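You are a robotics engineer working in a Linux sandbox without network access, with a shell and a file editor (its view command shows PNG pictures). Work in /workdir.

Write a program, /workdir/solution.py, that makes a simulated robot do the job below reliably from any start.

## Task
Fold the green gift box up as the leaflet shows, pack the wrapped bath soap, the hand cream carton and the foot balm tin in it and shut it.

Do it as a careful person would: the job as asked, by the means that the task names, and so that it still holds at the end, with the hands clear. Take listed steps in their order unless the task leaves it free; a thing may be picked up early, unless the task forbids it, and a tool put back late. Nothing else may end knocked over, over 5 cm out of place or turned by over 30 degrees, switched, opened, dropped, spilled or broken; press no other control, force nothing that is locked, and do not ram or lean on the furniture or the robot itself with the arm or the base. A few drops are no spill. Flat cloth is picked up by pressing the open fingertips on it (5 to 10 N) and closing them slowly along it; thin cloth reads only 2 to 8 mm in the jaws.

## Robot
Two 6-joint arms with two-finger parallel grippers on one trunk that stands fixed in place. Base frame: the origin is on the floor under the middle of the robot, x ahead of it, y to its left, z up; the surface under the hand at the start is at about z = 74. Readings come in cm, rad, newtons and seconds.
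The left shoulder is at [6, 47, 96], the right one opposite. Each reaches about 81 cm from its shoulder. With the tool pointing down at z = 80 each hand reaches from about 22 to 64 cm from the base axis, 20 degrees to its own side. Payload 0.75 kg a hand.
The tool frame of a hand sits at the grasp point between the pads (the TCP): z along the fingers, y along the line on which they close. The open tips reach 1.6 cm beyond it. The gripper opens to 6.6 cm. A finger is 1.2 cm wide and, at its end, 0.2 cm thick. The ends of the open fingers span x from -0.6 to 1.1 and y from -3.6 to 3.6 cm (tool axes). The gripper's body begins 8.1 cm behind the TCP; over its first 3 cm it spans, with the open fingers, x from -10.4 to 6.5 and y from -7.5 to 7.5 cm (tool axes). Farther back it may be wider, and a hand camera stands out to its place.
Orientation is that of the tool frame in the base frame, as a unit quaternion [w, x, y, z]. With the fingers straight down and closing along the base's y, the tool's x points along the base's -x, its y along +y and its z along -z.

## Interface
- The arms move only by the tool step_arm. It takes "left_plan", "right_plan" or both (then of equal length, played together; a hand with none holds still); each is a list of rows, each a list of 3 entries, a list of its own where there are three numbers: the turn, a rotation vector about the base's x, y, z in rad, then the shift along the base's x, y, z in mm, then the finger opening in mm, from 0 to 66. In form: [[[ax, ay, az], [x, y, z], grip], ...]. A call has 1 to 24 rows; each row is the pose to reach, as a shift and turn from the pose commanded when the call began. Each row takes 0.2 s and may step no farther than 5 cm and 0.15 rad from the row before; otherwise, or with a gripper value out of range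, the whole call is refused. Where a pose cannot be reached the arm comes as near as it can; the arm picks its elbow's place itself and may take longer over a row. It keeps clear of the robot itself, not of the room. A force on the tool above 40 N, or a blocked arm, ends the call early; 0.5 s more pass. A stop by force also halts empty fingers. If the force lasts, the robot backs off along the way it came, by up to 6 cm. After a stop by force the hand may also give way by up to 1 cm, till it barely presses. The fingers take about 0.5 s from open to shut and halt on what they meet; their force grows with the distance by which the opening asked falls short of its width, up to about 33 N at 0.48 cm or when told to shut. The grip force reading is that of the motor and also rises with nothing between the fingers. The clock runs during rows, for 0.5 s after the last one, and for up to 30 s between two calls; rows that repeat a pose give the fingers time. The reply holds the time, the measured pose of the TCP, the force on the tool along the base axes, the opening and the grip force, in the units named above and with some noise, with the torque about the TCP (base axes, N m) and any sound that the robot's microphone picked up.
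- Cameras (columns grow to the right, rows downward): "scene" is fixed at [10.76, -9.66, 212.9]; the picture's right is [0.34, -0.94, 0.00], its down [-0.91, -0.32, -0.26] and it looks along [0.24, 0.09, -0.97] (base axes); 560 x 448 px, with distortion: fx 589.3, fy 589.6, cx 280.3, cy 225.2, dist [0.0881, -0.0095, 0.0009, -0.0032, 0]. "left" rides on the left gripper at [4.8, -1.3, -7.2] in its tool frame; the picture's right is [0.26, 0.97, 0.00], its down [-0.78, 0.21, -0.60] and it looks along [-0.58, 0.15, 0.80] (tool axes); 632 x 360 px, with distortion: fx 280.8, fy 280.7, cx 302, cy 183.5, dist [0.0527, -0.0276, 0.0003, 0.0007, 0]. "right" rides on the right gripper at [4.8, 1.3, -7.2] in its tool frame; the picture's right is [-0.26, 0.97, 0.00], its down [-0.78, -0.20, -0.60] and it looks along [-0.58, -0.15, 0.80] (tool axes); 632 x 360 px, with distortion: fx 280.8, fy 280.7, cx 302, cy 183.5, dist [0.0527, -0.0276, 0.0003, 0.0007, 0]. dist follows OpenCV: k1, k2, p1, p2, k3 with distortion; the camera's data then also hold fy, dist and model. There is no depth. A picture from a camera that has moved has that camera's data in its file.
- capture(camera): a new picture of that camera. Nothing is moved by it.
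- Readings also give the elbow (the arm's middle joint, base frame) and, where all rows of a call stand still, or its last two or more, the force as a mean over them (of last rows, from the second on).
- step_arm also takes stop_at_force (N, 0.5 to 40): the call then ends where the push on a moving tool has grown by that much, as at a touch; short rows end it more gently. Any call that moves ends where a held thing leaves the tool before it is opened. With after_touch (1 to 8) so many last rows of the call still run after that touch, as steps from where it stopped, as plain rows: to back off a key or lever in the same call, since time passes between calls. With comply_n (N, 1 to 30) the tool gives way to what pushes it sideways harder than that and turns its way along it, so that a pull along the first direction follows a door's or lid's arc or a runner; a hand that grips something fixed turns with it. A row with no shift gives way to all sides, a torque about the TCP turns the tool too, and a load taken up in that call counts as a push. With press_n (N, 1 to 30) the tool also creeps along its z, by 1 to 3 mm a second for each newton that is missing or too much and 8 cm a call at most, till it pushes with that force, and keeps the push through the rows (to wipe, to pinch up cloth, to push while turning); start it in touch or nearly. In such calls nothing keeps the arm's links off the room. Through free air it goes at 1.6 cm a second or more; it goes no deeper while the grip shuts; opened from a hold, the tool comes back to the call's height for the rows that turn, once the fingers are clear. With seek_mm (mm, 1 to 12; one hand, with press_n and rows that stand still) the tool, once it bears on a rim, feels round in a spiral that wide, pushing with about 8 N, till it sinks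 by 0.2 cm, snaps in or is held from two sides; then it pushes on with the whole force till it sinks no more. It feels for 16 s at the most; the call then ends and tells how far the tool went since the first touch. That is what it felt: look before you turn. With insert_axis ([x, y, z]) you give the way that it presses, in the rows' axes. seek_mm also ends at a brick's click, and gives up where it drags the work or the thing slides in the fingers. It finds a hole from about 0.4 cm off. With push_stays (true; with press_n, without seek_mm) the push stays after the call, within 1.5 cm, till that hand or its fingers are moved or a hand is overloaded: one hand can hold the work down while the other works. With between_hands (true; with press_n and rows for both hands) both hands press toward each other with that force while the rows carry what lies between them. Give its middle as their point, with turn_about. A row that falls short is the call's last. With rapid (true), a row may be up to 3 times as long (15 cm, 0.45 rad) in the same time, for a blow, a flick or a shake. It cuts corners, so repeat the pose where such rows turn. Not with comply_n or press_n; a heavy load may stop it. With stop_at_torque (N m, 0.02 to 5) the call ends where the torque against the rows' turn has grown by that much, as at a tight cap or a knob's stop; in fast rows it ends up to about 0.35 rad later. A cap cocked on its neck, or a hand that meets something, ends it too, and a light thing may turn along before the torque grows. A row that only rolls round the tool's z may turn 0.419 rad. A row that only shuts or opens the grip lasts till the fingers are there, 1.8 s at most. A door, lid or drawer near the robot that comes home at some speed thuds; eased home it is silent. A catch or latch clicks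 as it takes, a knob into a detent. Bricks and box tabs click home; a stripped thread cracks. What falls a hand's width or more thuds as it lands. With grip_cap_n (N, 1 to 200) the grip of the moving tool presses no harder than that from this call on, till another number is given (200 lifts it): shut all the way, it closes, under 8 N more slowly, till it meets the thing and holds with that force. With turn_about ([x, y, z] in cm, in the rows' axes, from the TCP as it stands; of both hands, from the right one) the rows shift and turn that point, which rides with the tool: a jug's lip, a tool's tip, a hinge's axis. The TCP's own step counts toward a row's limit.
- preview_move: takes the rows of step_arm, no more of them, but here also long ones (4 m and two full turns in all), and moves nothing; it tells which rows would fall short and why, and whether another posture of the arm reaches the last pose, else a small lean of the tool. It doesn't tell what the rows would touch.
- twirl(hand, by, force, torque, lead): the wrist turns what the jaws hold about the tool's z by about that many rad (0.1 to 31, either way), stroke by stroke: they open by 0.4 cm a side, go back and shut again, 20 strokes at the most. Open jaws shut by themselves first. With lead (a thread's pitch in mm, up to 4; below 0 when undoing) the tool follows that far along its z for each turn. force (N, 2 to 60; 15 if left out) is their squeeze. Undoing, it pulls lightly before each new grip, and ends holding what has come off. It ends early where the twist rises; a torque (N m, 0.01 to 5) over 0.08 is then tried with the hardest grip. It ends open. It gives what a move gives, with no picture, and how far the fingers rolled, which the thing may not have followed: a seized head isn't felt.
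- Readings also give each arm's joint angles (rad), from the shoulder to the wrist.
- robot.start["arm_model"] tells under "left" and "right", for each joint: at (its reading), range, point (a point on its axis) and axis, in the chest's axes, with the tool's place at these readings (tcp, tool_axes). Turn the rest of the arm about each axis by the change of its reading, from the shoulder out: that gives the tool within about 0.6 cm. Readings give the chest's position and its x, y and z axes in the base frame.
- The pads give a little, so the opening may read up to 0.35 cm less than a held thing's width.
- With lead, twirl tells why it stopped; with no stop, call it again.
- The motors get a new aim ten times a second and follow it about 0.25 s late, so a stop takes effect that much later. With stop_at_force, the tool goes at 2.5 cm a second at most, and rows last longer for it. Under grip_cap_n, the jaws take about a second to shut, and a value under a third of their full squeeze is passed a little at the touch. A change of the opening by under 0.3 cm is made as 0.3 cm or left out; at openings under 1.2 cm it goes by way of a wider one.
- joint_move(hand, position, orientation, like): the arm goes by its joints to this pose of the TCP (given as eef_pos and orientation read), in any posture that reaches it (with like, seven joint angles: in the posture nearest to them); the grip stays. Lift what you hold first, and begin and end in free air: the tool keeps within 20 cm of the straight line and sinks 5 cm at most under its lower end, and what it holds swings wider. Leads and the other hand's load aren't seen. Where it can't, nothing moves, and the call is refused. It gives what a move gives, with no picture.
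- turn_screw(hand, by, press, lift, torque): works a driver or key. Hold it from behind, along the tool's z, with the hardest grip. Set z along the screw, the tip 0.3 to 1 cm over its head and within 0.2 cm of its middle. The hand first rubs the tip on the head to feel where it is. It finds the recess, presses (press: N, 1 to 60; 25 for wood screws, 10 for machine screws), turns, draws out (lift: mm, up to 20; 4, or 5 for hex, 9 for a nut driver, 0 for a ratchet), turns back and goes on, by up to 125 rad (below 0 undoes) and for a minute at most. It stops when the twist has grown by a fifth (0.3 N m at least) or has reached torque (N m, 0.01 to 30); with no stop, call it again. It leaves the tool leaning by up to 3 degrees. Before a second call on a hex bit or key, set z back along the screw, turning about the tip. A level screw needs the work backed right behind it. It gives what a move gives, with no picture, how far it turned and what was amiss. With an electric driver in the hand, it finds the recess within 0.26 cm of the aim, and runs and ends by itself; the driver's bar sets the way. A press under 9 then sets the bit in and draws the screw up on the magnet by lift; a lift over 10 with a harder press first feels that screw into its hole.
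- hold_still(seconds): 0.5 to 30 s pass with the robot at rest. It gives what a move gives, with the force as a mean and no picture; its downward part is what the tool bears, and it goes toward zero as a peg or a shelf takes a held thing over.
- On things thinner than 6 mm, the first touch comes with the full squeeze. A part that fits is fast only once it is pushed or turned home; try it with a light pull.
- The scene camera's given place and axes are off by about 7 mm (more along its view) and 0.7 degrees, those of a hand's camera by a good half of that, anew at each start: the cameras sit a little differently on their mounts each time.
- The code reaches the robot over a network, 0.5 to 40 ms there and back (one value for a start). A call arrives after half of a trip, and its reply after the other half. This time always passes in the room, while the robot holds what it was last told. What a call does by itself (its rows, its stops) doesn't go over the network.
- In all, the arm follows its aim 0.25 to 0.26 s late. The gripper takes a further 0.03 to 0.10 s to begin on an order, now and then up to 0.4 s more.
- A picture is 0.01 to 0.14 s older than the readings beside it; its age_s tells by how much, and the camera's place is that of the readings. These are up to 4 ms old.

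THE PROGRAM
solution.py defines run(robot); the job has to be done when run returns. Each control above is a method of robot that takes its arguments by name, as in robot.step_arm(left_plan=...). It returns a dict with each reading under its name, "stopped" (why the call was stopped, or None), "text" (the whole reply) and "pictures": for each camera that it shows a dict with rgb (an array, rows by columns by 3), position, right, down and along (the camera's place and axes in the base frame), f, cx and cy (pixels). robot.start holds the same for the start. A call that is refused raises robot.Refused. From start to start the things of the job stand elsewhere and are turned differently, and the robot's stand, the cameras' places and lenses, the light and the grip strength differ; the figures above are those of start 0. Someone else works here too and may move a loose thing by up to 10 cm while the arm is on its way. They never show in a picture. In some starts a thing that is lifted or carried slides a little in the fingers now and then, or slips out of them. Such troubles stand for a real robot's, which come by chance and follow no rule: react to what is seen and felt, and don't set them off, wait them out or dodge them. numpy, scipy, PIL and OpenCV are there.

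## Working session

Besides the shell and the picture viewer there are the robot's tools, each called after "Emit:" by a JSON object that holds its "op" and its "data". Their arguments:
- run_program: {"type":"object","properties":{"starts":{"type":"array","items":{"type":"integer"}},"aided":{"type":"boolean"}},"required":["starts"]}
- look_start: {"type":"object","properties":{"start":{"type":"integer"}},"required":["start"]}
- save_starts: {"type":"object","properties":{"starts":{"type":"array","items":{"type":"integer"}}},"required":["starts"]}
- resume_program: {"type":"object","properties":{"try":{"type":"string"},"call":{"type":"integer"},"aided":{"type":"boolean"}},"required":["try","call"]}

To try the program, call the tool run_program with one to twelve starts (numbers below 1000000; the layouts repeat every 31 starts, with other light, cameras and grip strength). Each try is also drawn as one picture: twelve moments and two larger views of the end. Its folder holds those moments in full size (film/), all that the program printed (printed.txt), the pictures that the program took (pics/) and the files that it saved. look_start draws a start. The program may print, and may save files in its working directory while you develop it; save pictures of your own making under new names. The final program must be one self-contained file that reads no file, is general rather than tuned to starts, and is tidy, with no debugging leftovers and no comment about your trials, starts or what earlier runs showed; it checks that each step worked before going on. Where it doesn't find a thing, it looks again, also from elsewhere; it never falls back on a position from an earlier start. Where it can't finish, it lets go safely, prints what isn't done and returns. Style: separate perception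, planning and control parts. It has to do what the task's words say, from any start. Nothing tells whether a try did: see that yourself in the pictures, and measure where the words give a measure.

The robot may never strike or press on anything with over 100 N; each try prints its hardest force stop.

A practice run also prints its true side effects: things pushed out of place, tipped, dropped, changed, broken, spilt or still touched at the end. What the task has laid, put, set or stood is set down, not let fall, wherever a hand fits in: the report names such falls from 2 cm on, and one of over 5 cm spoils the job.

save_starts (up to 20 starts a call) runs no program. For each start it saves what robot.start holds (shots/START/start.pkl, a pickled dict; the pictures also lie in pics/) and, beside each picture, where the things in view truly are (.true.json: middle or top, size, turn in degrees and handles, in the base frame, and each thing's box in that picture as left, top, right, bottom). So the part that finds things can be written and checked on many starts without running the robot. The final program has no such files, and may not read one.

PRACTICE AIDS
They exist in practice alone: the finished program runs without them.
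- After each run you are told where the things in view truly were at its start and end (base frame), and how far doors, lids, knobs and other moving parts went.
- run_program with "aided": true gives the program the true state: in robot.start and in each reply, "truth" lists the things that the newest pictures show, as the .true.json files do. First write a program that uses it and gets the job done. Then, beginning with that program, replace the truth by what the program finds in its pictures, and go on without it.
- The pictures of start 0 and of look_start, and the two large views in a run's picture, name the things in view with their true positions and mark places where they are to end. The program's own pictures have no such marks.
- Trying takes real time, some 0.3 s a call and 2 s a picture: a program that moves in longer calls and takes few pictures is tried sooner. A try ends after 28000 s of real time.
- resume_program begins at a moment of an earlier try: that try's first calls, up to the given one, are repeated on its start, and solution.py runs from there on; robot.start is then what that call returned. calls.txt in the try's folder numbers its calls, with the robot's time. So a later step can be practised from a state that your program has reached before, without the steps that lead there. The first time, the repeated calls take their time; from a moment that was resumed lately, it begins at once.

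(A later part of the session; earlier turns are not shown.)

View /workdir/tmp/ends.png

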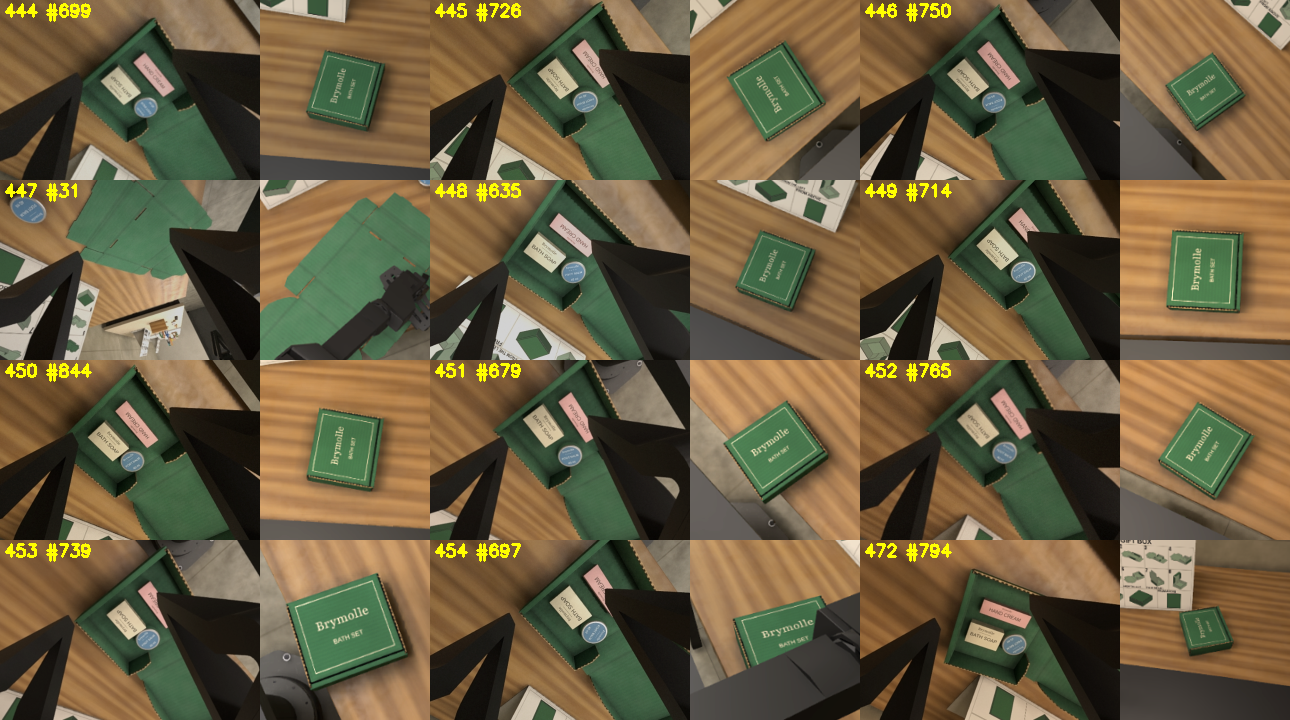

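Emit:
{"op": "run_program", "data": {"starts": [447,395,455,456,457,458,459,460,461,462,463,464]}}

```text
start 447: the program ran to its end; ended at 1385 s after 752 calls; force stops 0; side effects: none; picture: runs/154_start447/film.png
truly, at the start (base frame, cm): green gift box middle [43.3, 13.4, 74.1], turned 31.0 degrees; wrapped bath soap middle [64.1, -19.5, 75.1], turned 84.0 degrees; green gift box inside top [43.2, 13.5, 74.3], turned 31.0 degrees; hand cream carton middle [46.1, -29.9, 75.1], turned -151.0 degrees; foot balm tin middle [61.6, -8.4, 75.1], turned 7.0 degrees; green gift box back wall middle [37.5, 23.1, 74.1], turned to -0.0 degrees (shut 90.0, open 0.0); green gift box left side middle [32.7, 7.1, 74.1], turned to 0.0 degrees (shut 90.0, open 0.0); green gift box left back ear middle [26.9, 16.7, 74.1], turned to 0.0 degrees (shut 90.0, open 0.0); green gift box front wall middle [49.1, 3.7, 74.1], turned to -0.0 degrees (shut 90.0, open 0.0); green gift box right side middle [53.8, 19.7, 74.1], turned to 0.0 degrees (shut 90.0, open 0.0); green gift box right back ear middle [48.0, 29.4, 74.1], turned to 0.0 degrees (shut 90.0, open 0.0); green gift box left front ear middle [38.5, -2.6, 74.1], turned to -0.0 degrees (shut 90.0, open 0.0); green gift box wall top middle [50.7, 1.1, 74.1], turned to -0.0 degrees (shut 90.0, open 0.0); green gift box lid middle [31.9, 32.4, 74.1], turned to 0.0 degrees (shut 90.0, open 0.0); green gift box left lid wing middle [22.1, 26.9, 74.1], turned to 0.0 degrees (shut 90.0, open 0.0); green gift box inner wall middle [52.2, -1.4, 74.1], turned to -0.0 degrees (shut 90.0, open 0.0)
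truly, at the end (base frame, cm): green gift box wall top middle [34.1, -6.9, 79.5], turned to 84.1 degrees (shut 90.0, open 0.0); green gift box back wall middle [36.2, 10.1, 76.8], turned to 87.7 degrees (shut 90.0, open 0.0); green gift box front wall middle [34.1, -7.3, 76.8], turned to 89.5 degrees (shut 90.0, open 0.0); green gift box inner wall middle [34.2, -6.5, 76.9], turned to 95.1 degrees (shut 90.0, open 0.0); green gift box lid flap middle [34.2, -6.1, 76.9], turned to 86.2 degrees (shut 90.0, open 0.0)
truly, parts that move: green gift box back wall turns from 90 (shut) to 0 (open) degrees: -0 at the start, -1.5 to 90.5 on the way, 87.7 at the end; green gift box left side turns from 90 (shut) to 0 (open) degrees: 0 at the start, 0 to 145.6 on the way, 89.7 at the end; green gift box left back ear turns from 90 (shut) to 0 (open) degrees: 0 at the start, -25.4 to 159 on the way, 89.5 at the end; green gift box front wall turns from 90 (shut) to 0 (open) degrees: -0 at the start, -0.1 to 90.7 on the way, 89.5 at the end; green gift box right side turns from 90 (shut) to 0 (open) degrees: 0 at the start, 0 to 141.3 on the way, 89.7 at the end; green gift box right back ear turns from 90 (shut) to 0 (open) degrees: 0 at the start, -14.3 to 158.7 on the way, 89.3 at the end; green gift box left front ear turns from 90 (shut) to 0 (open) degrees: -0 at the start, -25.4 to 159.6 on the way, 89.6 at the end; green gift box wall top turns from 90 (shut) to 0 (open) degrees: -0 at the start, -0.1 to 84.9 on the way, 84.1 at the end
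Trying again: the flap does not hang where it can be tucked in.
The box is folded, packed and shut.

start 395: the program ran to its end; ended at 1412 s after 781 calls; force stops 1, the hardest at 40 N; side effects: none; picture: runs/154_start395/film.png
truly, at the start (base frame, cm): green gift box middle [43.6, 14.6, 74.1], turned 22.0 degrees; wrapped bath soap middle [51.4, -10.8, 75.1], turned -85.0 degrees; green gift box inside top [43.6, 14.8, 74.3], turned 22.0 degrees; hand cream carton middle [35.1, -20.7, 75.1], turned 45.0 degrees; foot balm tin middle [37.2, -10.4, 75.1], turned -15.0 degrees; green gift box back wall middle [39.4, 25.1, 74.1], turned to -0.0 degrees (shut 90.0, open 0.0); green gift box left back ear middle [28.0, 20.4, 74.1], turned to 0.0 degrees (shut 90.0, open 0.0); green gift box left side middle [32.2, 10.0, 74.1], turned to 0.0 degrees (shut 90.0, open 0.0); green gift box left front ear middle [36.5, -0.5, 74.1], turned to -0.0 degrees (shut 90.0, open 0.0); green gift box lid middle [35.3, 35.1, 74.1], turned to 0.0 degrees (shut 90.0, open 0.0); green gift box right back ear middle [50.8, 29.6, 74.1], turned to 0.0 degrees (shut 90.0, open 0.0); green gift box left lid wing middle [24.8, 31.2, 74.1], turned to 0.0 degrees (shut 90.0, open 0.0); green gift box right side middle [55.1, 19.2, 74.1], turned to 0.0 degrees (shut 90.0, open 0.0); green gift box front wall middle [47.9, 4.1, 74.1], turned to -0.0 degrees (shut 90.0, open 0.0); green gift box inner wall middle [50.1, -1.4, 74.1], turned to -0.0 degrees (shut 90.0, open 0.0); green gift box wall top middle [49.0, 1.3, 74.1], turned to -0.0 degrees (shut 90.0, open 0.0)
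truly, at the end (base frame, cm): green gift box back wall middle [38.1, 10.8, 76.8], turned to 87.7 degrees (shut 90.0, open 0.0); green gift box wall top middle [37.6, -6.3, 79.5], turned to 84.6 degrees (shut 90.0, open 0.0); green gift box front wall middle [37.6, -6.7, 76.8], turned to 89.5 degrees (shut 90.0, open 0.0); green gift box inner wall middle [37.6, -5.9, 76.9], turned to 94.6 degrees (shut 90.0, open 0.0); green gift box lid flap middle [37.6, -5.5, 76.8], turned to 85.8 degrees (shut 90.0, open 0.0)
truly, parts that move: green gift box back wall turns from 90 (shut) to 0 (open) degrees: -0 at the start, -1.2 to 90.5 on the way, 87.7 at the end; green gift box left back ear turns from 90 (shut) to 0 (open) degrees: 0 at the start, -23.5 to 160.3 on the way, 89.5 at the end; green gift box left side turns from 90 (shut) to 0 (open) degrees: 0 at the start, 0 to 144.5 on the way, 89.7 at the end; green gift box left front ear turns from 90 (shut) to 0 (open) degrees: -0 at the start, -23.5 to 161 on the way, 89.6 at the end; green gift box lid turns from 90 (shut) to 0 (open) degrees: 0 at the start, -0.7 to 94.5 on the way, 94 at the end; green gift box right back ear turns from 90 (shut) to 0 (open) degrees: 0 at the start, -18 to 158.8 on the way, 89.2 at the end; green gift box left lid wing turns from 90 (shut) to 0 (open) degrees: 0 at the start, 0 to 158.9 on the way, 88.4 at the end; green gift box right side turns from 90 (shut) to 0 (open) degrees: 0 at the start, 0 to 142.9 on the way, 89.7 at the end
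Trying again: a move was stopped: stopped in row 6 (left hand): the force on the tool passed its limit at 40 N (the readings are from after the stop); the commanded pose is now the measured one.
Trying again: the lid has sprung open.
The box is folded, packed and shut.

start 455: the program ran to its end; ended at 1343 s after 733 calls; force stops 0; side effects: none; picture: runs/154_start455/film.png
truly, at the start (base frame, cm): green gift box middle [34.2, 19.2, 74.1], turned -37.0 degrees; wrapped bath soap middle [45.6, -12.5, 75.1], turned 84.0 degrees; green gift box inside top [34.3, 19.3, 74.3], turned -37.0 degrees; hand cream carton middle [30.6, -18.2, 75.1], turned -25.0 degrees; foot balm tin middle [22.7, -7.4, 75.1], turned -26.0 degrees; green gift box back wall middle [40.9, 28.3, 74.1], turned to -0.0 degrees (shut 90.0, open 0.0); green gift box lid middle [47.4, 37.0, 74.1], turned to 0.0 degrees (shut 90.0, open 0.0); green gift box right lid wing middle [56.6, 30.5, 74.1], turned to 0.0 degrees (shut 90.0, open 0.0); green gift box right back ear middle [50.8, 20.9, 74.1], turned to 0.0 degrees (shut 90.0, open 0.0); green gift box left lid wing middle [38.5, 44.0, 74.1], turned to 0.0 degrees (shut 90.0, open 0.0); green gift box lid flap middle [53.5, 45.3, 74.1], turned to 0.0 degrees (shut 90.0, open 0.0); green gift box left back ear middle [31.0, 35.6, 74.1], turned to 0.0 degrees (shut 90.0, open 0.0); green gift box right side middle [44.1, 11.9, 74.1], turned to 0.0 degrees (shut 90.0, open 0.0); green gift box right front ear middle [37.3, 2.8, 74.1], turned to -0.0 degrees (shut 90.0, open 0.0); green gift box left side middle [24.3, 26.6, 74.1], turned to 0.0 degrees (shut 90.0, open 0.0); green gift box inner wall middle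 [23.9, 5.4, 74.1], turned to -0.0 degrees (shut 90.0, open 0.0)
truly, at the end (base frame, cm): green gift box middle [36.1, 0.9, 74.1], turned -5.0 degrees; wrapped bath soap middle [38.4, -2.4, 75.4], turned 86.0 degrees; green gift box inside top [36.1, 1.0, 74.3], turned -5.0 degrees; foot balm tin middle [38.5, 5.7, 75.4], turned 41.0 degrees; green gift box wall top middle [35.5, -7.5, 79.5], turned to 86.5 degrees (shut 90.0, open 0.0); green gift box back wall middle [36.9, 9.6, 76.8], turned to 87.8 degrees (shut 90.0, open 0.0); green gift box front wall middle [35.4, -7.8, 76.8], turned to 89.5 degrees (shut 90.0, open 0.0); green gift box inner wall middle [35.5, -7.1, 76.9], turned to 92.7 degrees (shut 90.0, open 0.0); green gift box right front ear middle [42.2, -8.0, 76.8], turned to 89.6 degrees (shut 90.0, open 0.0); green gift box right back ear middle [43.5, 8.6, 76.8], turned to 89.5 degrees (shut 90.0, open 0.0); green gift box lid flap middle [35.5, -6.6, 76.6], turned to 85.3 degrees (shut 90.0, open 0.0)
truly, parts that move: green gift box back wall turns from 90 (shut) to 0 (open) degrees: -0 at the start, -0.9 to 90.5 on the way, 87.8 at the end; green gift box lid turns from 90 (shut) to 0 (open) degrees: 0 at the start, -0.9 to 94.6 on the way, 94.5 at the end; green gift box right lid wing turns from 90 (shut) to 0 (open) degrees: 0 at the start, 0 to 161.2 on the way, 88.7 at the end; green gift box right back ear turns from 90 (shut) to 0 (open) degrees: 0 at the start, -13.4 to 159.2 on the way, 89.5 at the end; green gift box left lid wing turns from 90 (shut) to 0 (open) degrees: 0 at the start, 0 to 158.1 on the way, 88.6 at the end; green gift box lid flap turns from 90 (shut) to 0 (open) degrees: 0 at the start, 0 to 135.1 on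 the way, 85.3 at the end; green gift box left back ear turns from 90 (shut) to 0 (open) degrees: 0 at the start, -23.9 to 160.2 on the way, 89.5 at the end; green gift box right side turns from 90 (shut) to 0 (open) degrees: 0 at the start, 0 to 143 on the way, 89.7 at the end
The box is folded, packed and shut.

start 456: the program ran to its end; ended at 1274 s after 694 calls; force stops 0; side effects: none; picture: runs/154_start456/film.png
truly, at the start (base frame, cm): green gift box middle [35.9, 11.6, 74.1], turned -7.0 degrees; wrapped bath soap middle [56.9, -2.6, 75.1], turned 55.0 degrees; green gift box inside top [35.9, 11.8, 74.3], turned -7.0 degrees; hand cream carton middle [31.1, -14.1, 75.1], turned -154.0 degrees; foot balm tin middle [44.8, -19.7, 75.1], turned -39.0 degrees; green gift box inner wall middle [33.9, -5.5, 74.1], turned to -0.0 degrees (shut 90.0, open 0.0); green gift box wall top middle [34.2, -2.6, 74.1], turned to -0.0 degrees (shut 90.0, open 0.0); green gift box front wall middle [34.6, 0.4, 74.1], turned to -0.0 degrees (shut 90.0, open 0.0); green gift box left side middle [23.7, 13.1, 74.1], turned to 0.0 degrees (shut 90.0, open 0.0); green gift box back wall middle [37.2, 22.9, 74.1], turned to -0.0 degrees (shut 90.0, open 0.0); green gift box left back ear middle [25.0, 24.2, 74.1], turned to 0.0 degrees (shut 90.0, open 0.0); green gift box right front ear middle [46.8, -1.0, 74.1], turned to -0.0 degrees (shut 90.0, open 0.0); green gift box left front ear middle [22.4, 1.9, 74.1], turned to -0.0 degrees (shut 90.0, open 0.0); green gift box right side middle [48.1, 10.2, 74.1], turned to 0.0 degrees (shut 90.0, open 0.0); green gift box right back ear middle [49.4, 21.3, 74.1], turned to 0.0 degrees (shut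 90.0, open 0.0); green gift box lid middle [38.5, 33.6, 74.1], turned to 0.0 degrees (shut 90.0, open 0.0)
truly, at the end (base frame, cm): green gift box middle [38.2, 1.2, 74.1], turned -8.0 degrees; wrapped bath soap middle [40.2, -2.0, 75.4], turned 84.0 degrees; foot balm tin middle [40.5, 6.3, 75.4], turned 113.0 degrees; green gift box back wall middle [39.4, 9.9, 76.8], turned to 87.6 degrees (shut 90.0, open 0.0); green gift box wall top middle [37.1, -7.1, 79.5], turned to 84.9 degrees (shut 90.0, open 0.0); green gift box front wall middle [37.1, -7.4, 76.8], turned to 89.5 degrees (shut 90.0, open 0.0); green gift box inner wall middle [37.2, -6.7, 76.9], turned to 94.3 degrees (shut 90.0, open 0.0); green gift box lid flap middle [37.2, -6.3, 77.2], turned to 87.2 degrees (shut 90.0, open 0.0); green gift box right front ear middle [43.8, -8.0, 76.8], turned to 89.6 degrees (shut 90.0, open 0.0); green gift box right back ear middle [46.0, 8.6, 76.8], turned to 89.5 degrees (shut 90.0, open 0.0)
truly, parts that move: green gift box inner wall turns from 90 (shut) to 0 (open) degrees: -0 at the start, -0 to 108.8 on the way, 94.3 at the end; green gift box wall top turns from 90 (shut) to 0 (open) degrees: -0 at the start, -0.1 to 85.1 on the way, 84.9 at the end; green gift box front wall turns from 90 (shut) to 0 (open) degrees: -0 at the start, -0.1 to 90.5 on the way, 89.5 at the end; green gift box left side turns from 90 (shut) to 0 (open) degrees: 0 at the start, 0 to 146.1 on the way, 89.6 at the end; green gift box back wall turns from 90 (shut) to 0 (open) degrees: -0 at the start, -0.6 to 90.6 on the way, 87.6 at the end; green gift box left back ear turns from 90 (shut) to 0 (open) degrees: 0 at the start, -26.9 to 157.6 on the way, 89.5 at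 the end; green gift box right front ear turns from 90 (shut) to 0 (open) degrees: -0 at the start, -27.3 to 160.4 on the way, 89.6 at the end; green gift box left front ear turns from 90 (shut) to 0 (open) degrees: -0 at the start, -26.9 to 158.4 on the way, 89.6 at the end
The box is folded, packed and shut.

start 457: the program ran to its end; ended at 1396 s after 767 calls; force stops 0; side effects: none; picture: runs/154_start457/film.png
truly, at the start (base frame, cm): green gift box middle [43.6, 14.6, 74.1], turned 22.0 degrees; wrapped bath soap middle [51.4, -10.8, 75.1], turned -85.0 degrees; green gift box inside top [43.6, 14.8, 74.3], turned 22.0 degrees; hand cream carton middle [35.1, -20.7, 75.1], turned 45.0 degrees; foot balm tin middle [37.2, -10.4, 75.1], turned -15.0 degrees; green gift box left side middle [32.2, 10.0, 74.1], turned to 0.0 degrees (shut 90.0, open 0.0); green gift box left front ear middle [36.5, -0.4, 74.1], turned to -0.0 degrees (shut 90.0, open 0.0); green gift box left back ear middle [28.0, 20.4, 74.1], turned to 0.0 degrees (shut 90.0, open 0.0); green gift box inner wall middle [50.1, -1.4, 74.1], turned to -0.0 degrees (shut 90.0, open 0.0); green gift box back wall middle [39.4, 25.1, 74.1], turned to -0.0 degrees (shut 90.0, open 0.0); green gift box left lid wing middle [24.8, 31.2, 74.1], turned to 0.0 degrees (shut 90.0, open 0.0); green gift box wall top middle [49.0, 1.3, 74.1], turned to -0.0 degrees (shut 90.0, open 0.0); green gift box front wall middle [47.9, 4.1, 74.1], turned to -0.0 degrees (shut 90.0, open 0.0); green gift box lid middle [35.3, 35.1, 74.1], turned to 0.0 degrees (shut 90.0, open 0.0); green gift box right side middle [55.1, 19.2, 74.1], turned to 0.0 degrees (shut 90.0, open 0.0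)
truly, at the end (base frame, cm): green gift box back wall middle [36.7, 10.1, 76.8], turned to 87.7 degrees (shut 90.0, open 0.0); green gift box wall top middle [36.2, -7.0, 79.5], turned to 82.5 degrees (shut 90.0, open 0.0); green gift box front wall middle [36.2, -7.3, 76.8], turned to 89.5 degrees (shut 90.0, open 0.0); green gift box inner wall middle [36.2, -6.6, 76.9], turned to 96.7 degrees (shut 90.0, open 0.0); green gift box lid flap middle [36.2, -6.2, 77.0], turned to 86.5 degrees (shut 90.0, open 0.0)
truly, parts that move: green gift box left side turns from 90 (shut) to 0 (open) degrees: 0 at the start, 0 to 141.7 on the way, 89.7 at the end; green gift box left front ear turns from 90 (shut) to 0 (open) degrees: -0 at the start, -14.5 to 159.7 on the way, 89.6 at the end; green gift box left back ear turns from 90 (shut) to 0 (open) degrees: 0 at the start, -14.5 to 156.7 on the way, 89.5 at the end; green gift box inner wall turns from 90 (shut) to 0 (open) degrees: -0 at the start, -0.1 to 120.4 on the way, 96.7 at the end; green gift box back wall turns from 90 (shut) to 0 (open) degrees: -0 at the start, -1.1 to 90.5 on the way, 87.7 at the end; green gift box left lid wing turns from 90 (shut) to 0 (open) degrees: 0 at the start, 0 to 161.1 on the way, 89.1 at the end; green gift box wall top turns from 90 (shut) to 0 (open) degrees: -0 at the start, -0.1 to 83.6 on the way, 82.5 at the end; green gift box front wall turns from 90 (shut) to 0 (open) degrees: -0 at the start, -0.1 to 91.3 on the way, 89.5 at the end
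Trying again: the flap does not hang where it can be tucked in.
The box is folded, packed and shut.

start 458: the program ran to its end; ended at 1389 s after 787 calls; force stops 1, the hardest at 40 N; side effects: none; picture: runs/154_start458/film.png
truly, at the start (base frame, cm): green gift box middle [28.2, 14.6, 74.1], turned 21.0 degrees; wrapped bath soap middle [23.6, -19.4, 75.1], turned 116.0 degrees; green gift box inside top [28.1, 14.8, 74.3], turned 21.0 degrees; hand cream carton middle [46.5, -8.8, 75.1], turned -148.0 degrees; foot balm tin middle [39.4, -22.5, 75.1], turned 111.0 degrees; green gift box front wall middle [32.3, 4.0, 74.1], turned to -0.0 degrees (shut 90.0, open 0.0); green gift box wall top middle [33.4, 1.3, 74.1], turned to -0.0 degrees (shut 90.0, open 0.0); green gift box right front ear middle [43.7, 8.6, 74.1], turned to -0.0 degrees (shut 90.0, open 0.0); green gift box right side middle [39.7, 19.1, 74.1], turned to 0.0 degrees (shut 90.0, open 0.0); green gift box inner wall middle [34.4, -1.5, 74.1], turned to -0.0 degrees (shut 90.0, open 0.0); green gift box left front ear middle [20.8, -0.4, 74.1], turned to -0.0 degrees (shut 90.0, open 0.0); green gift box left side middle [16.7, 10.1, 74.1], turned to 0.0 degrees (shut 90.0, open 0.0); green gift box back wall middle [24.1, 25.2, 74.1], turned to -0.0 degrees (shut 90.0, open 0.0); green gift box right back ear middle [35.6, 29.5, 74.1], turned to 0.0 degrees (shut 90.0, open 0.0); leaflet middle [62.1, 31.0, 87.3], turned -79.0 degrees; green gift box lid middle [20.2, 35.2, 74.1], turned to -0.0 degrees (shut 90.0, open 0.0)
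truly, at the end (base frame, cm): green gift box middle [38.2, -2.7, 74.1], turned 1.0 degrees; wrapped bath soap middle [40.5, -5.1, 75.4], turned 90.0 degrees; foot balm tin middle [40.0, 2.7, 75.4], turned -146.0 degrees; leaflet middle [62.1, 31.0, 87.3], turned -79.0 degrees; green gift box wall top middle [38.3, -11.1, 79.5], turned to 86.2 degrees (shut 90.0, open 0.0); green gift box front wall middle [38.3, -11.4, 76.8], turned to 89.5 degrees (shut 90.0, open 0.0); green gift box inner wall middle [38.3, -10.7, 76.9], turned to 93.0 degrees (shut 90.0, open 0.0); green gift box lid flap middle [38.3, -10.2, 76.9], turned to 86.2 degrees (shut 90.0, open 0.0); green gift box right front ear middle [45.1, -11.0, 76.8], turned to 89.6 degrees (shut 90.0, open 0.0)
truly, parts that move: green gift box front wall turns from 90 (shut) to 0 (open) degrees: -0 at the start, -0.1 to 90.6 on the way, 89.5 at the end; green gift box wall top turns from 90 (shut) to 0 (open) degrees: -0 at the start, -0.1 to 86.5 on the way, 86.2 at the end; green gift box right front ear turns from 90 (shut) to 0 (open) degrees: -0 at the start, -44.7 to 160.3 on the way, 89.6 at the end; green gift box right side turns from 90 (shut) to 0 (open) degrees: 0 at the start, 0 to 151.6 on the way, 89.6 at the end; green gift box inner wall turns from 90 (shut) to 0 (open) degrees: -0 at the start, -0.1 to 115.2 on the way, 93 at the end; green gift box left front ear turns from 90 (shut) to 0 (open) degrees: -0 at the start, -23.6 to 160.1 on the way, 89.6 at the end; green gift box left side turns from 90 (shut) to 0 (open) degrees: 0 at the start, 0 to 143.6 on the way, 89.6 at the end; green gift box back wall turns from 90 (shut) to 0 (open) degrees: -0 at the start, -1.6 to 90.6 on the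 way, 87.7 at the end
Trying again: a move was stopped: stopped in row 10 (left hand): the force on the tool passed its limit at 40 N (the readings are from after the stop); the commanded pose is now the measured one.
Trying again: a move was stopped: stopped in row 1 (left hand): the held thing left the tool; the commanded pose is now the measured one.
The box is folded, packed and shut.

start 459: the program ran to its end; ended at 1379 s after 757 calls; force stops 0; side effects: none; picture: runs/154_start459/film.png
truly, at the start (base frame, cm): green gift box middle [34.4, 21.1, 74.1], turned 48.0 degrees; wrapped bath soap middle [43.8, -4.2, 75.1], turned -27.0 degrees; green gift box inside top [34.2, 21.3, 74.3], turned 48.0 degrees; hand cream carton middle [55.9, -20.6, 75.1], turned 92.0 degrees; foot balm tin middle [53.4, 2.3, 75.1], turned -116.0 degrees; green gift box left front ear middle [34.5, 4.5, 74.1], turned to -0.0 degrees (shut 90.0, open 0.0); green gift box inner wall middle [47.2, 9.6, 74.1], turned to -0.0 degrees (shut 90.0, open 0.0); green gift box left side middle [26.1, 12.0, 74.1], turned to 0.0 degrees (shut 90.0, open 0.0); green gift box wall top middle [45.0, 11.5, 74.1], turned to -0.0 degrees (shut 90.0, open 0.0); green gift box front wall middle [42.8, 13.5, 74.1], turned to -0.0 degrees (shut 90.0, open 0.0); green gift box right side middle [42.6, 30.3, 74.1], turned to 0.0 degrees (shut 90.0, open 0.0); green gift box back wall middle [26.0, 28.7, 74.1], turned to -0.0 degrees (shut 90.0, open 0.0); green gift box right back ear middle [34.3, 37.8, 74.1], turned to 0.0 degrees (shut 90.0, open 0.0); green gift box right front ear middle [51.0, 22.7, 74.1], turned to -0.0 degrees (shut 90.0, open 0.0); green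 gift box left back ear middle [17.8, 19.6, 74.1], turned to 0.0 degrees (shut 90.0, open 0.0); green gift box lid middle [18.0, 36.0, 74.1], turned to 0.0 degrees (shut 90.0, open 0.0)
truly, at the end (base frame, cm): green gift box middle [43.9, 1.1, 74.1], turned 10.0 degrees; wrapped bath soap middle [46.7, -0.6, 75.4], turned 100.0 degrees; foot balm tin middle [44.9, 6.0, 75.4], turned -95.0 degrees; leaflet middle [66.1, 36.0, 87.3], turned -53.0 degrees; green gift box wall top middle [45.3, -7.1, 79.5], turned to 86.0 degrees (shut 90.0, open 0.0); green gift box right back ear middle [49.1, 10.5, 76.8], turned to 89.5 degrees (shut 90.0, open 0.0); green gift box front wall middle [45.3, -7.4, 76.8], turned to 89.5 degrees (shut 90.0, open 0.0); green gift box inner wall middle [45.2, -6.7, 76.9], turned to 93.2 degrees (shut 90.0, open 0.0); green gift box lid flap middle [45.1, -6.3, 76.7], turned to 85.7 degrees (shut 90.0, open 0.0)
truly, parts that move: green gift box left front ear turns from 90 (shut) to 0 (open) degrees: -0 at the start, -13.5 to 161 on the way, 89.6 at the end; green gift box inner wall turns from 90 (shut) to 0 (open) degrees: -0 at the start, -0.9 to 111.5 on the way, 93.2 at the end; green gift box left side turns from 90 (shut) to 0 (open) degrees: 0 at the start, 0 to 141.2 on the way, 89.6 at the end; green gift box wall top turns from 90 (shut) to 0 (open) degrees: -0 at the start, -0.1 to 86.5 on the way, 86 at the end; green gift box front wall turns from 90 (shut) to 0 (open) degrees: -0 at the start, -0.1 to 90.5 on the way, 89.5 at the end; green gift box right side turns from 90 (shut) to 0 (open) degrees: 0 at the start, 0 to 142.4 on the way, 89.6 at the end; green gift box back wall turns from 90 (shut) to 0 (open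) degrees: -0 at the start, -0.9 to 90.6 on the way, 87.7 at the end; green gift box right back ear turns from 90 (shut) to 0 (open) degrees: 0 at the start, -16.7 to 157.1 on the way, 89.5 at the end
The box is folded, packed and shut.

start 460: the program ran to its end; ended at 1232 s after 686 calls; force stops 1, the hardest at 40 N; side effects: none; picture: runs/154_start460/film.png
truly, at the start (base frame, cm): green gift box middle [43.5, 16.5, 74.1], turned 0.0 degrees; wrapped bath soap middle [48.9, -17.0, 75.1], turned -152.0 degrees; green gift box inside top [43.5, 16.7, 74.3], turned 0.0 degrees; hand cream carton middle [34.9, -32.4, 75.1], turned 73.0 degrees; foot balm tin middle [38.2, -21.6, 75.1], turned 2.0 degrees; green gift box left front ear middle [31.2, 5.3, 74.1], turned to -0.0 degrees (shut 90.0, open 0.0); green gift box left side middle [31.2, 16.6, 74.1], turned to 0.0 degrees (shut 90.0, open 0.0); green gift box front wall middle [43.5, 5.2, 74.1], turned to -0.0 degrees (shut 90.0, open 0.0); green gift box wall top middle [43.4, 2.2, 74.1], turned to -0.0 degrees (shut 90.0, open 0.0); green gift box inner wall middle [43.4, -0.8, 74.1], turned to -0.0 degrees (shut 90.0, open 0.0); green gift box left back ear middle [31.3, 27.8, 74.1], turned to 0.0 degrees (shut 90.0, open 0.0); green gift box back wall middle [43.6, 27.8, 74.1], turned to -0.0 degrees (shut 90.0, open 0.0); green gift box right front ear middle [55.8, 5.1, 74.1], turned to -0.0 degrees (shut 90.0, open 0.0); green gift box right side middle [55.9, 16.4, 74.1], turned to 0.0 degrees (shut 90.0, open 0.0); green gift box right back ear middle [55.9, 27.6, 74.1], turned to 0.0 degrees (shut 90.0, open 0.0); green gift box left lid wing middle [32.5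, 39.1, 74.1], turned to 0.0 degrees (shut 90.0, open 0.0)
truly, at the end (base frame, cm): green gift box middle [36.3, 1.1, 74.1], turned -6.0 degrees; wrapped bath soap middle [38.4, -2.2, 75.4], turned 84.0 degrees; foot balm tin middle [38.8, 5.5, 75.4], turned -92.0 degrees; green gift box wall top middle [35.4, -7.2, 79.5], turned to 82.5 degrees (shut 90.0, open 0.0); green gift box front wall middle [35.3, -7.5, 76.8], turned to 89.5 degrees (shut 90.0, open 0.0); green gift box inner wall middle [35.4, -6.8, 76.9], turned to 96.7 degrees (shut 90.0, open 0.0); green gift box right front ear middle [42.1, -7.9, 76.8], turned to 89.6 degrees (shut 90.0, open 0.0); green gift box lid flap middle [35.5, -6.4, 77.2], turned to 87.3 degrees (shut 90.0, open 0.0); green gift box right back ear middle [43.9, 8.7, 76.8], turned to 89.5 degrees (shut 90.0, open 0.0)
truly, parts that move: green gift box left front ear turns from 90 (shut) to 0 (open) degrees: -0 at the start, -30.9 to 160.7 on the way, 89.6 at the end; green gift box left side turns from 90 (shut) to 0 (open) degrees: 0 at the start, 0 to 147.9 on the way, 89.7 at the end; green gift box front wall turns from 90 (shut) to 0 (open) degrees: -0 at the start, -0.1 to 91.9 on the way, 89.5 at the end; green gift box wall top turns from 90 (shut) to 0 (open) degrees: -0 at the start, -0.1 to 82.9 on the way, 82.5 at the end; green gift box inner wall turns from 90 (shut) to 0 (open) degrees: -0 at the start, -0.1 to 120.2 on the way, 96.7 at the end; green gift box left back ear turns from 90 (shut) to 0 (open) degrees: 0 at the start, -30.9 to 158.6 on the way, 89.5 at the end; green gift box back wall turns from 90 (shut) to 0 (open) degrees: -0 at the start, -0.7 to 90.5 on the way, 87.6 at the end; green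 gift box right front ear turns from 90 (shut) to 0 (open) degrees: -0 at the start, -36.5 to 158 on the way, 89.6 at the end
The box is folded, packed and shut.

start 461: the program ran to its end; ended at 1386 s after 737 calls; force stops 0; side effects: none; picture: runs/154_start461/film.png
truly, at the start (base frame, cm): green gift box middle [43.5, 11.9, 74.1], turned 1.0 degrees; wrapped bath soap middle [28.4, -21.1, 75.1], turned 165.0 degrees; green gift box inside top [43.5, 12.1, 74.3], turned 1.0 degrees; hand cream carton middle [37.5, -13.7, 75.1], turned -174.0 degrees; foot balm tin middle [55.2, -21.1, 75.1], turned -67.0 degrees; green gift box left side middle [31.2, 11.7, 74.1], turned to 0.0 degrees (shut 90.0, open 0.0); green gift box back wall middle [43.3, 23.2, 74.1], turned to -0.0 degrees (shut 90.0, open 0.0); green gift box left back ear middle [31.0, 23.0, 74.1], turned to 0.0 degrees (shut 90.0, open 0.0); green gift box front wall middle [43.7, 0.6, 74.1], turned to -0.0 degrees (shut 90.0, open 0.0); green gift box left front ear middle [31.4, 0.4, 74.1], turned to -0.0 degrees (shut 90.0, open 0.0); green gift box right side middle [55.8, 12.1, 74.1], turned to 0.0 degrees (shut 90.0, open 0.0); green gift box wall top middle [43.7, -2.4, 74.1], turned to -0.0 degrees (shut 90.0, open 0.0); green gift box right back ear middle [55.6, 23.3, 74.1], turned to 0.0 degrees (shut 90.0, open 0.0); green gift box lid middle [43.2, 34.0, 74.1], turned to 0.0 degrees (shut 90.0, open 0.0); green gift box left lid wing middle [31.9, 34.2, 74.1], turned to 0.0 degrees (shut 90.0, open 0.0); green gift box inner wall middle [43.8, -5.4, 74.1], turned to -0.0 degrees (shut 90.0, open 0.0)
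truly, at the end (base frame, cm): green gift box middle [35.3, 1.2, 74.1], turned -6.0 degrees; wrapped bath soap middle [37.7, -1.5, 75.4], turned 85.0 degrees; foot balm tin middle [37.9, 6.4, 75.4], turned 78.0 degrees; green gift box back wall middle [36.2, 9.9, 76.8], turned to 87.6 degrees (shut 90.0, open 0.0); green gift box wall top middle [34.5, -7.1, 79.5], turned to 85.2 degrees (shut 90.0, open 0.0); green gift box front wall middle [34.5, -7.5, 76.8], turned to 89.5 degrees (shut 90.0, open 0.0); green gift box right front ear middle [41.2, -7.8, 76.8], turned to 89.6 degrees (shut 90.0, open 0.0); green gift box inner wall middle [34.5, -6.8, 76.9], turned to 94.0 degrees (shut 90.0, open 0.0); green gift box right back ear middle [42.9, 8.8, 76.8], turned to 89.5 degrees (shut 90.0, open 0.0); green gift box lid flap middle [34.6, -6.3, 77.3], turned to 87.5 degrees (shut 90.0, open 0.0)
truly, parts that move: green gift box left side turns from 90 (shut) to 0 (open) degrees: 0 at the start, 0 to 145.2 on the way, 89.6 at the end; green gift box back wall turns from 90 (shut) to 0 (open) degrees: -0 at the start, -0.6 to 90.6 on the way, 87.6 at the end; green gift box left back ear turns from 90 (shut) to 0 (open) degrees: 0 at the start, -25 to 158.7 on the way, 89.5 at the end; green gift box front wall turns from 90 (shut) to 0 (open) degrees: -0 at the start, -0.1 to 90.5 on the way, 89.5 at the end; green gift box left front ear turns from 90 (shut) to 0 (open) degrees: -0 at the start, -25 to 160.3 on the way, 89.6 at the end; green gift box right side turns from 90 (shut) to 0 (open) degrees: 0 at the start, 0 to 143.1 on the way, 89.6 at the end; green gift box wall top turns from 90 (shut) to 0 (open) degrees: -0 at the start, -0.2 to 91.2 on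 the way, 85.2 at the end; green gift box right back ear turns from 90 (shut) to 0 (open) degrees: 0 at the start, -18.8 to 157.9 on the way, 89.5 at the end
The box is folded, packed and shut.

start 462: the program ran to its end; ended at 1402 s after 786 calls; force stops 2, the hardest at 40 N; side effects: none; picture: runs/154_start462/film.png
truly, at the start (base frame, cm): green gift box middle [36.4, 15.5, 74.1], turned 23.0 degrees; wrapped bath soap middle [55.0, -27.7, 75.1], turned -53.0 degrees; green gift box inside top [36.3, 15.6, 74.3], turned 23.0 degrees; hand cream carton middle [52.8, -8.7, 75.1], turned 75.0 degrees; foot balm tin middle [37.9, -24.1, 75.1], turned 46.0 degrees; green gift box left side middle [25.0, 10.8, 74.1], turned to 0.0 degrees (shut 90.0, open 0.0); green gift box back wall middle [32.0, 26.0, 74.1], turned to -0.0 degrees (shut 90.0, open 0.0); green gift box left back ear middle [20.7, 21.2, 74.1], turned to 0.0 degrees (shut 90.0, open 0.0); green gift box front wall middle [40.7, 5.0, 74.1], turned to -0.0 degrees (shut 90.0, open 0.0); green gift box inner wall middle [43.0, -0.4, 74.1], turned to -0.0 degrees (shut 90.0, open 0.0); green gift box left front ear middle [29.3, 0.4, 74.1], turned to -0.0 degrees (shut 90.0, open 0.0); green gift box wall top middle [41.9, 2.3, 74.1], turned to -0.0 degrees (shut 90.0, open 0.0); green gift box right side middle [47.8, 20.2, 74.1], turned to 0.0 degrees (shut 90.0, open 0.0); green gift box right back ear middle [43.4, 30.6, 74.1], turned to 0.0 degrees (shut 90.0, open 0.0); green gift box right front ear middle [52.1, 9.8, 74.1], turned to -0.0 degrees (shut 90.0, open 0.0); green gift box lid middle [27.9, 35.9, 74.1], turned to -0.0 degrees (shut 90.0, open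 0.0)
truly, at the end (base frame, cm): green gift box middle [36.4, 0.9, 74.1], turned -9.0 degrees; wrapped bath soap middle [38.2, -1.7, 75.4], turned -99.0 degrees; foot balm tin middle [38.8, 5.4, 75.4], turned -54.0 degrees; green gift box back wall middle [37.8, 9.6, 76.8], turned to 87.8 degrees (shut 90.0, open 0.0); green gift box wall top middle [35.0, -7.3, 79.5], turned to 86.4 degrees (shut 90.0, open 0.0); green gift box front wall middle [35.0, -7.6, 76.8], turned to 89.5 degrees (shut 90.0, open 0.0); green gift box right front ear middle [41.7, -8.4, 76.8], turned to 89.6 degrees (shut 90.0, open 0.0); green gift box inner wall middle [35.1, -6.9, 76.9], turned to 92.8 degrees (shut 90.0, open 0.0); green gift box lid flap middle [35.2, -6.5, 76.6], turned to 85.3 degrees (shut 90.0, open 0.0); green gift box right back ear middle [44.4, 8.1, 76.8], turned to 89.5 degrees (shut 90.0, open 0.0)
truly, parts that move: green gift box left side turns from 90 (shut) to 0 (open) degrees: 0 at the start, 0 to 146.6 on the way, 89.7 at the end; green gift box back wall turns from 90 (shut) to 0 (open) degrees: -0 at the start, -1.6 to 90.6 on the way, 87.8 at the end; green gift box left back ear turns from 90 (shut) to 0 (open) degrees: 0 at the start, -29.7 to 159.8 on the way, 89.5 at the end; green gift box front wall turns from 90 (shut) to 0 (open) degrees: -0 at the start, -0.1 to 90.5 on the way, 89.5 at the end; green gift box inner wall turns from 90 (shut) to 0 (open) degrees: -0 at the start, -0.1 to 109.2 on the way, 92.8 at the end; green gift box left front ear turns from 90 (shut) to 0 (open) degrees: -0 at the start, -29.7 to 162.4 on the way, 89.6 at the end; green gift box wall top turns from 90 (shut) to 0 (open) degrees: -0 at the start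, -0.1 to 86.8 on the way, 86.4 at the end; green gift box right side turns from 90 (shut) to 0 (open) degrees: 0 at the start, 0 to 146.3 on the way, 89.7 at the end
Trying again: a move was stopped: stopped in row 6 (left hand): the force on the tool passed its limit at 40 N (the readings are from after the stop); the commanded pose is now the measured one.
The box is folded, packed and shut.

start 463: the program ran to its end; ended at 1495 s after 788 calls; force stops 2, the hardest at 40 N; side effects: none; picture: runs/154_start463/film.png
truly, at the start (base frame, cm): green gift box middle [46.4, 20.2, 74.1], turned 4.0 degrees; wrapped bath soap middle [44.7, -11.9, 75.1], turned -54.0 degrees; green gift box inside top [46.4, 20.4, 74.3], turned 4.0 degrees; hand cream carton middle [51.7, -28.1, 75.1], turned -94.0 degrees; foot balm tin middle [35.1, -10.4, 75.1], turned 122.0 degrees; green gift box left side middle [34.2, 19.4, 74.1], turned to 0.0 degrees (shut 90.0, open 0.0); green gift box left front ear middle [34.9, 8.2, 74.1], turned to -0.0 degrees (shut 90.0, open 0.0); green gift box front wall middle [47.2, 8.9, 74.1], turned to -0.0 degrees (shut 90.0, open 0.0); green gift box wall top middle [47.4, 5.9, 74.1], turned to -0.0 degrees (shut 90.0, open 0.0); green gift box left back ear middle [33.4, 30.7, 74.1], turned to 0.0 degrees (shut 90.0, open 0.0); green gift box inner wall middle [47.6, 3.0, 74.1], turned to -0.0 degrees (shut 90.0, open 0.0); green gift box back wall middle [45.7, 31.5, 74.1], turned to -0.0 degrees (shut 90.0, open 0.0); green gift box right side middle [58.7, 21.0, 74.1], turned to 0.0 degrees (shut 90.0, open 0.0); green gift box right front ear middle [59.5, 9.8, 74.1], turned to -0.0 degrees (shut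 90.0, open 0.0); green gift box right back ear middle [58.0, 32.3, 74.1], turned to 0.0 degrees (shut 90.0, open 0.0); green gift box left lid wing middle [33.7, 41.9, 74.1], turned to 0.0 degrees (shut 90.0, open 0.0)
truly, at the end (base frame, cm): green gift box middle [35.9, 0.2, 74.1], turned -10.0 degrees; wrapped bath soap middle [37.9, -3.1, 75.4], turned 79.0 degrees; foot balm tin middle [38.6, 4.8, 75.4], turned 161.0 degrees; green gift box wall top middle [34.5, -8.1, 79.5], turned to 86.0 degrees (shut 90.0, open 0.0); green gift box front wall middle [34.4, -8.4, 76.8], turned to 89.5 degrees (shut 90.0, open 0.0); green gift box right front ear middle [41.1, -9.2, 76.8], turned to 89.6 degrees (shut 90.0, open 0.0); green gift box back wall middle [37.5, 8.8, 76.8], turned to 88.4 degrees (shut 90.0, open 0.0); green gift box inner wall middle [34.6, -7.7, 76.9], turned to 93.2 degrees (shut 90.0, open 0.0); green gift box lid flap middle [34.6, -7.3, 76.6], turned to 86.0 degrees (shut 90.0, open 0.0); green gift box right back ear middle [44.0, 7.2, 76.8], turned to 89.5 degrees (shut 90.0, open 0.0)
truly, parts that move: green gift box left side turns from 90 (shut) to 0 (open) degrees: 0 at the start, 0 to 141.1 on the way, 89.6 at the end; green gift box left front ear turns from 90 (shut) to 0 (open) degrees: -0 at the start, -13.4 to 160 on the way, 89.6 at the end; green gift box front wall turns from 90 (shut) to 0 (open) degrees: -0 at the start, -0.1 to 90.5 on the way, 89.5 at the end; green gift box wall top turns from 90 (shut) to 0 (open) degrees: -0 at the start, -0.2 to 86.3 on the way, 86 at the end; green gift box left back ear turns from 90 (shut) to 0 (open) degrees: 0 at the start, -13.4 to 161.5 on the way, 89.5 at the end; green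 gift box inner wall turns from 90 (shut) to 0 (open) degrees: -0 at the start, -0.1 to 110.4 on the way, 93.2 at the end; green gift box back wall turns from 90 (shut) to 0 (open) degrees: -0 at the start, -1.6 to 90.5 on the way, 88.4 at the end; green gift box right side turns from 90 (shut) to 0 (open) degrees: 0 at the start, 0 to 145.4 on the way, 89.6 at the end
Trying again: a move was stopped: stopped in row 7 (left hand): the force on the tool passed its limit at 40 N (the readings are from after the stop); the commanded pose is now the measured one.
Trying again: a move was stopped: stopped in row 9 (left hand): the force on the tool passed its limit at 40 N (the readings are from after the stop); the commanded pose is now the measured one.
The box is folded, packed and shut.

start 464: the program ran to its end; ended at 1404 s after 792 calls; force stops 1, the hardest at 40 N; side effects: none; picture: runs/154_start464/film.png
truly, at the start (base frame, cm): green gift box middle [43.6, 22.2, 74.1], turned 11.0 degrees; wrapped bath soap middle [54.3, -8.6, 75.1], turned -16.0 degrees; green gift box inside top [43.6, 22.3, 74.3], turned 11.0 degrees; hand cream carton middle [28.0, -3.1, 75.1], turned 39.0 degrees; foot balm tin middle [39.9, -8.0, 75.1], turned 4.0 degrees; green gift box back wall middle [41.5, 33.3, 74.1], turned to -0.0 degrees (shut 90.0, open 0.0); green gift box left back ear middle [29.4, 30.9, 74.1], turned to 0.0 degrees (shut 90.0, open 0.0); green gift box left side middle [31.5, 19.9, 74.1], turned to 0.0 degrees (shut 90.0, open 0.0); green gift box lid middle [39.5, 43.9, 74.1], turned to 0.0 degrees (shut 90.0, open 0.0); green gift box right back ear middle [53.6, 35.5, 74.1], turned to 0.0 degrees (shut 90.0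, open 0.0); green gift box right side middle [55.7, 24.5, 74.1], turned to 0.0 degrees (shut 90.0, open 0.0); green gift box left lid wing middle [28.4, 42.1, 74.1], turned to 0.0 degrees (shut 90.0, open 0.0); green gift box front wall middle [45.7, 11.0, 74.1], turned to -0.0 degrees (shut 90.0, open 0.0); green gift box left front ear middle [33.6, 8.8, 74.1], turned to -0.0 degrees (shut 90.0, open 0.0); green gift box inner wall middle [46.8, 5.2, 74.1], turned to -0.0 degrees (shut 90.0, open 0.0); green gift box wall top middle [46.3, 8.1, 74.1], turned to -0.0 degrees (shut 90.0, open 0.0)
truly, at the end (base frame, cm): green gift box wall top middle [33.1, -7.4, 79.5], turned to 86.6 degrees (shut 90.0, open 0.0); green gift box back wall middle [36.8, 9.3, 76.8], turned to 87.6 degrees (shut 90.0, open 0.0); green gift box front wall middle [33.0, -7.8, 76.8], turned to 89.5 degrees (shut 90.0, open 0.0); green gift box inner wall middle [33.2, -7.1, 76.9], turned to 92.6 degrees (shut 90.0, open 0.0); green gift box lid flap middle [33.3, -6.6, 77.2], turned to 87.1 degrees (shut 90.0, open 0.0)
truly, parts that move: green gift box back wall turns from 90 (shut) to 0 (open) degrees: -0 at the start, -1.5 to 90.5 on the way, 87.6 at the end; green gift box left back ear turns from 90 (shut) to 0 (open) degrees: 0 at the start, -25.3 to 160.6 on the way, 89.3 at the end; green gift box left side turns from 90 (shut) to 0 (open) degrees: 0 at the start, 0 to 145.6 on the way, 89.6 at the end; green gift box lid turns from 90 (shut) to 0 (open) degrees: 0 at the start, -1.1 to 94.1 on the way, 92.6 at the end; green gift box right back ear turns from 90 (shut) to 0 (open) degrees: 0 at the start, -6.8 to 159.8 on the way, 89.3 at the end; green gift box right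 side turns from 90 (shut) to 0 (open) degrees: 0 at the start, 0 to 144.4 on the way, 89.6 at the end; green gift box left lid wing turns from 90 (shut) to 0 (open) degrees: 0 at the start, 0 to 161.7 on the way, 90.9 at the end; green gift box front wall turns from 90 (shut) to 0 (open) degrees: -0 at the start, -0.1 to 90.6 on the way, 89.5 at the end
Trying again: a move was stopped: stopped in row 5 (left hand): the force on the tool passed its limit at 40 N (the readings are from after the stop); the commanded pose is now the measured one.
Trying again: the flap does not hang where it can be tucked in.
The box is folded, packed and shut.
```

```bash
cd /workdir; python3 dev/ends.py 154
```

```text
(no output)
```

View /workdir/tmp/ends.png

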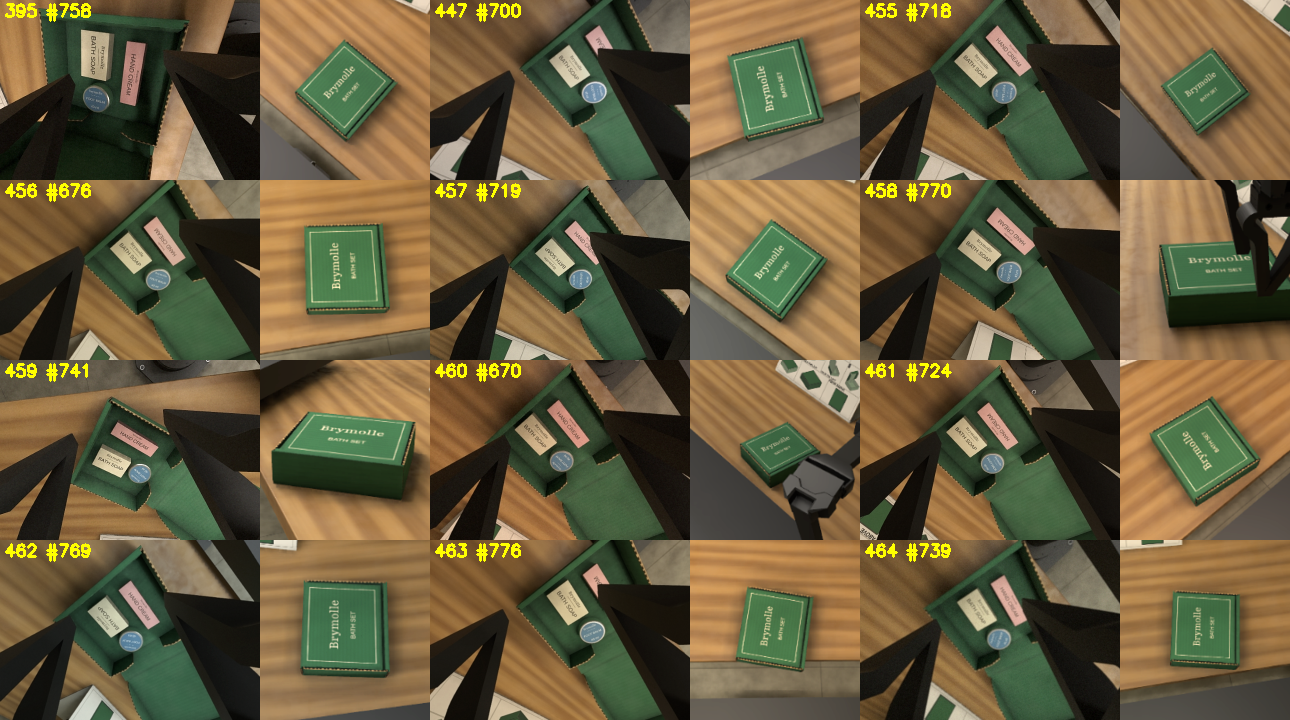

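```bash
cd /workdir; ls tmp | grep -i leaf; ls tmp | wc -l; python3 - <<'E'
import glob,cv2,numpy as np
# pick hand pictures in which the leaflet is largest
best=[]
for f in glob.glob('/workdir/runs/154*/pics/*_right.png')+glob.glob('/workdir/runs/154*/pics/*_left.png'):
    im=cv2.imread(f).astype(int); m=(im.min(2)>170)&(im.max(2)-im.min(2)<25); best.append((m.mean(),f))
best.sort(reverse=True); print(best[:6])
cv2.imwrite('/workdir/tmp/v.png',np.vstack([np.hstack([cv2.imread(f) for _,f in best[i:i+2]]) for i in (0,2,4)]))
E
```

```text
47
[(np.float64(0.14218530239099858), '/workdir/runs/154_start395/pics/000_left.png'), (np.float64(0.14216772151898735), '/workdir/runs/154_start395/pics/498_left.png'), (np.float64(0.14173259493670887), '/workdir/runs/154_start395/pics/017_left.png'), (np.float64(0.136959388185654), '/workdir/runs/154_start395/pics/550_left.png'), (np.float64(0.13435741912798874), '/workdir/runs/154_start395/pics/561_left.png'), (np.float64(0.1148074894514768), '/workdir/runs/154_start395/pics/009_left.png')]
```

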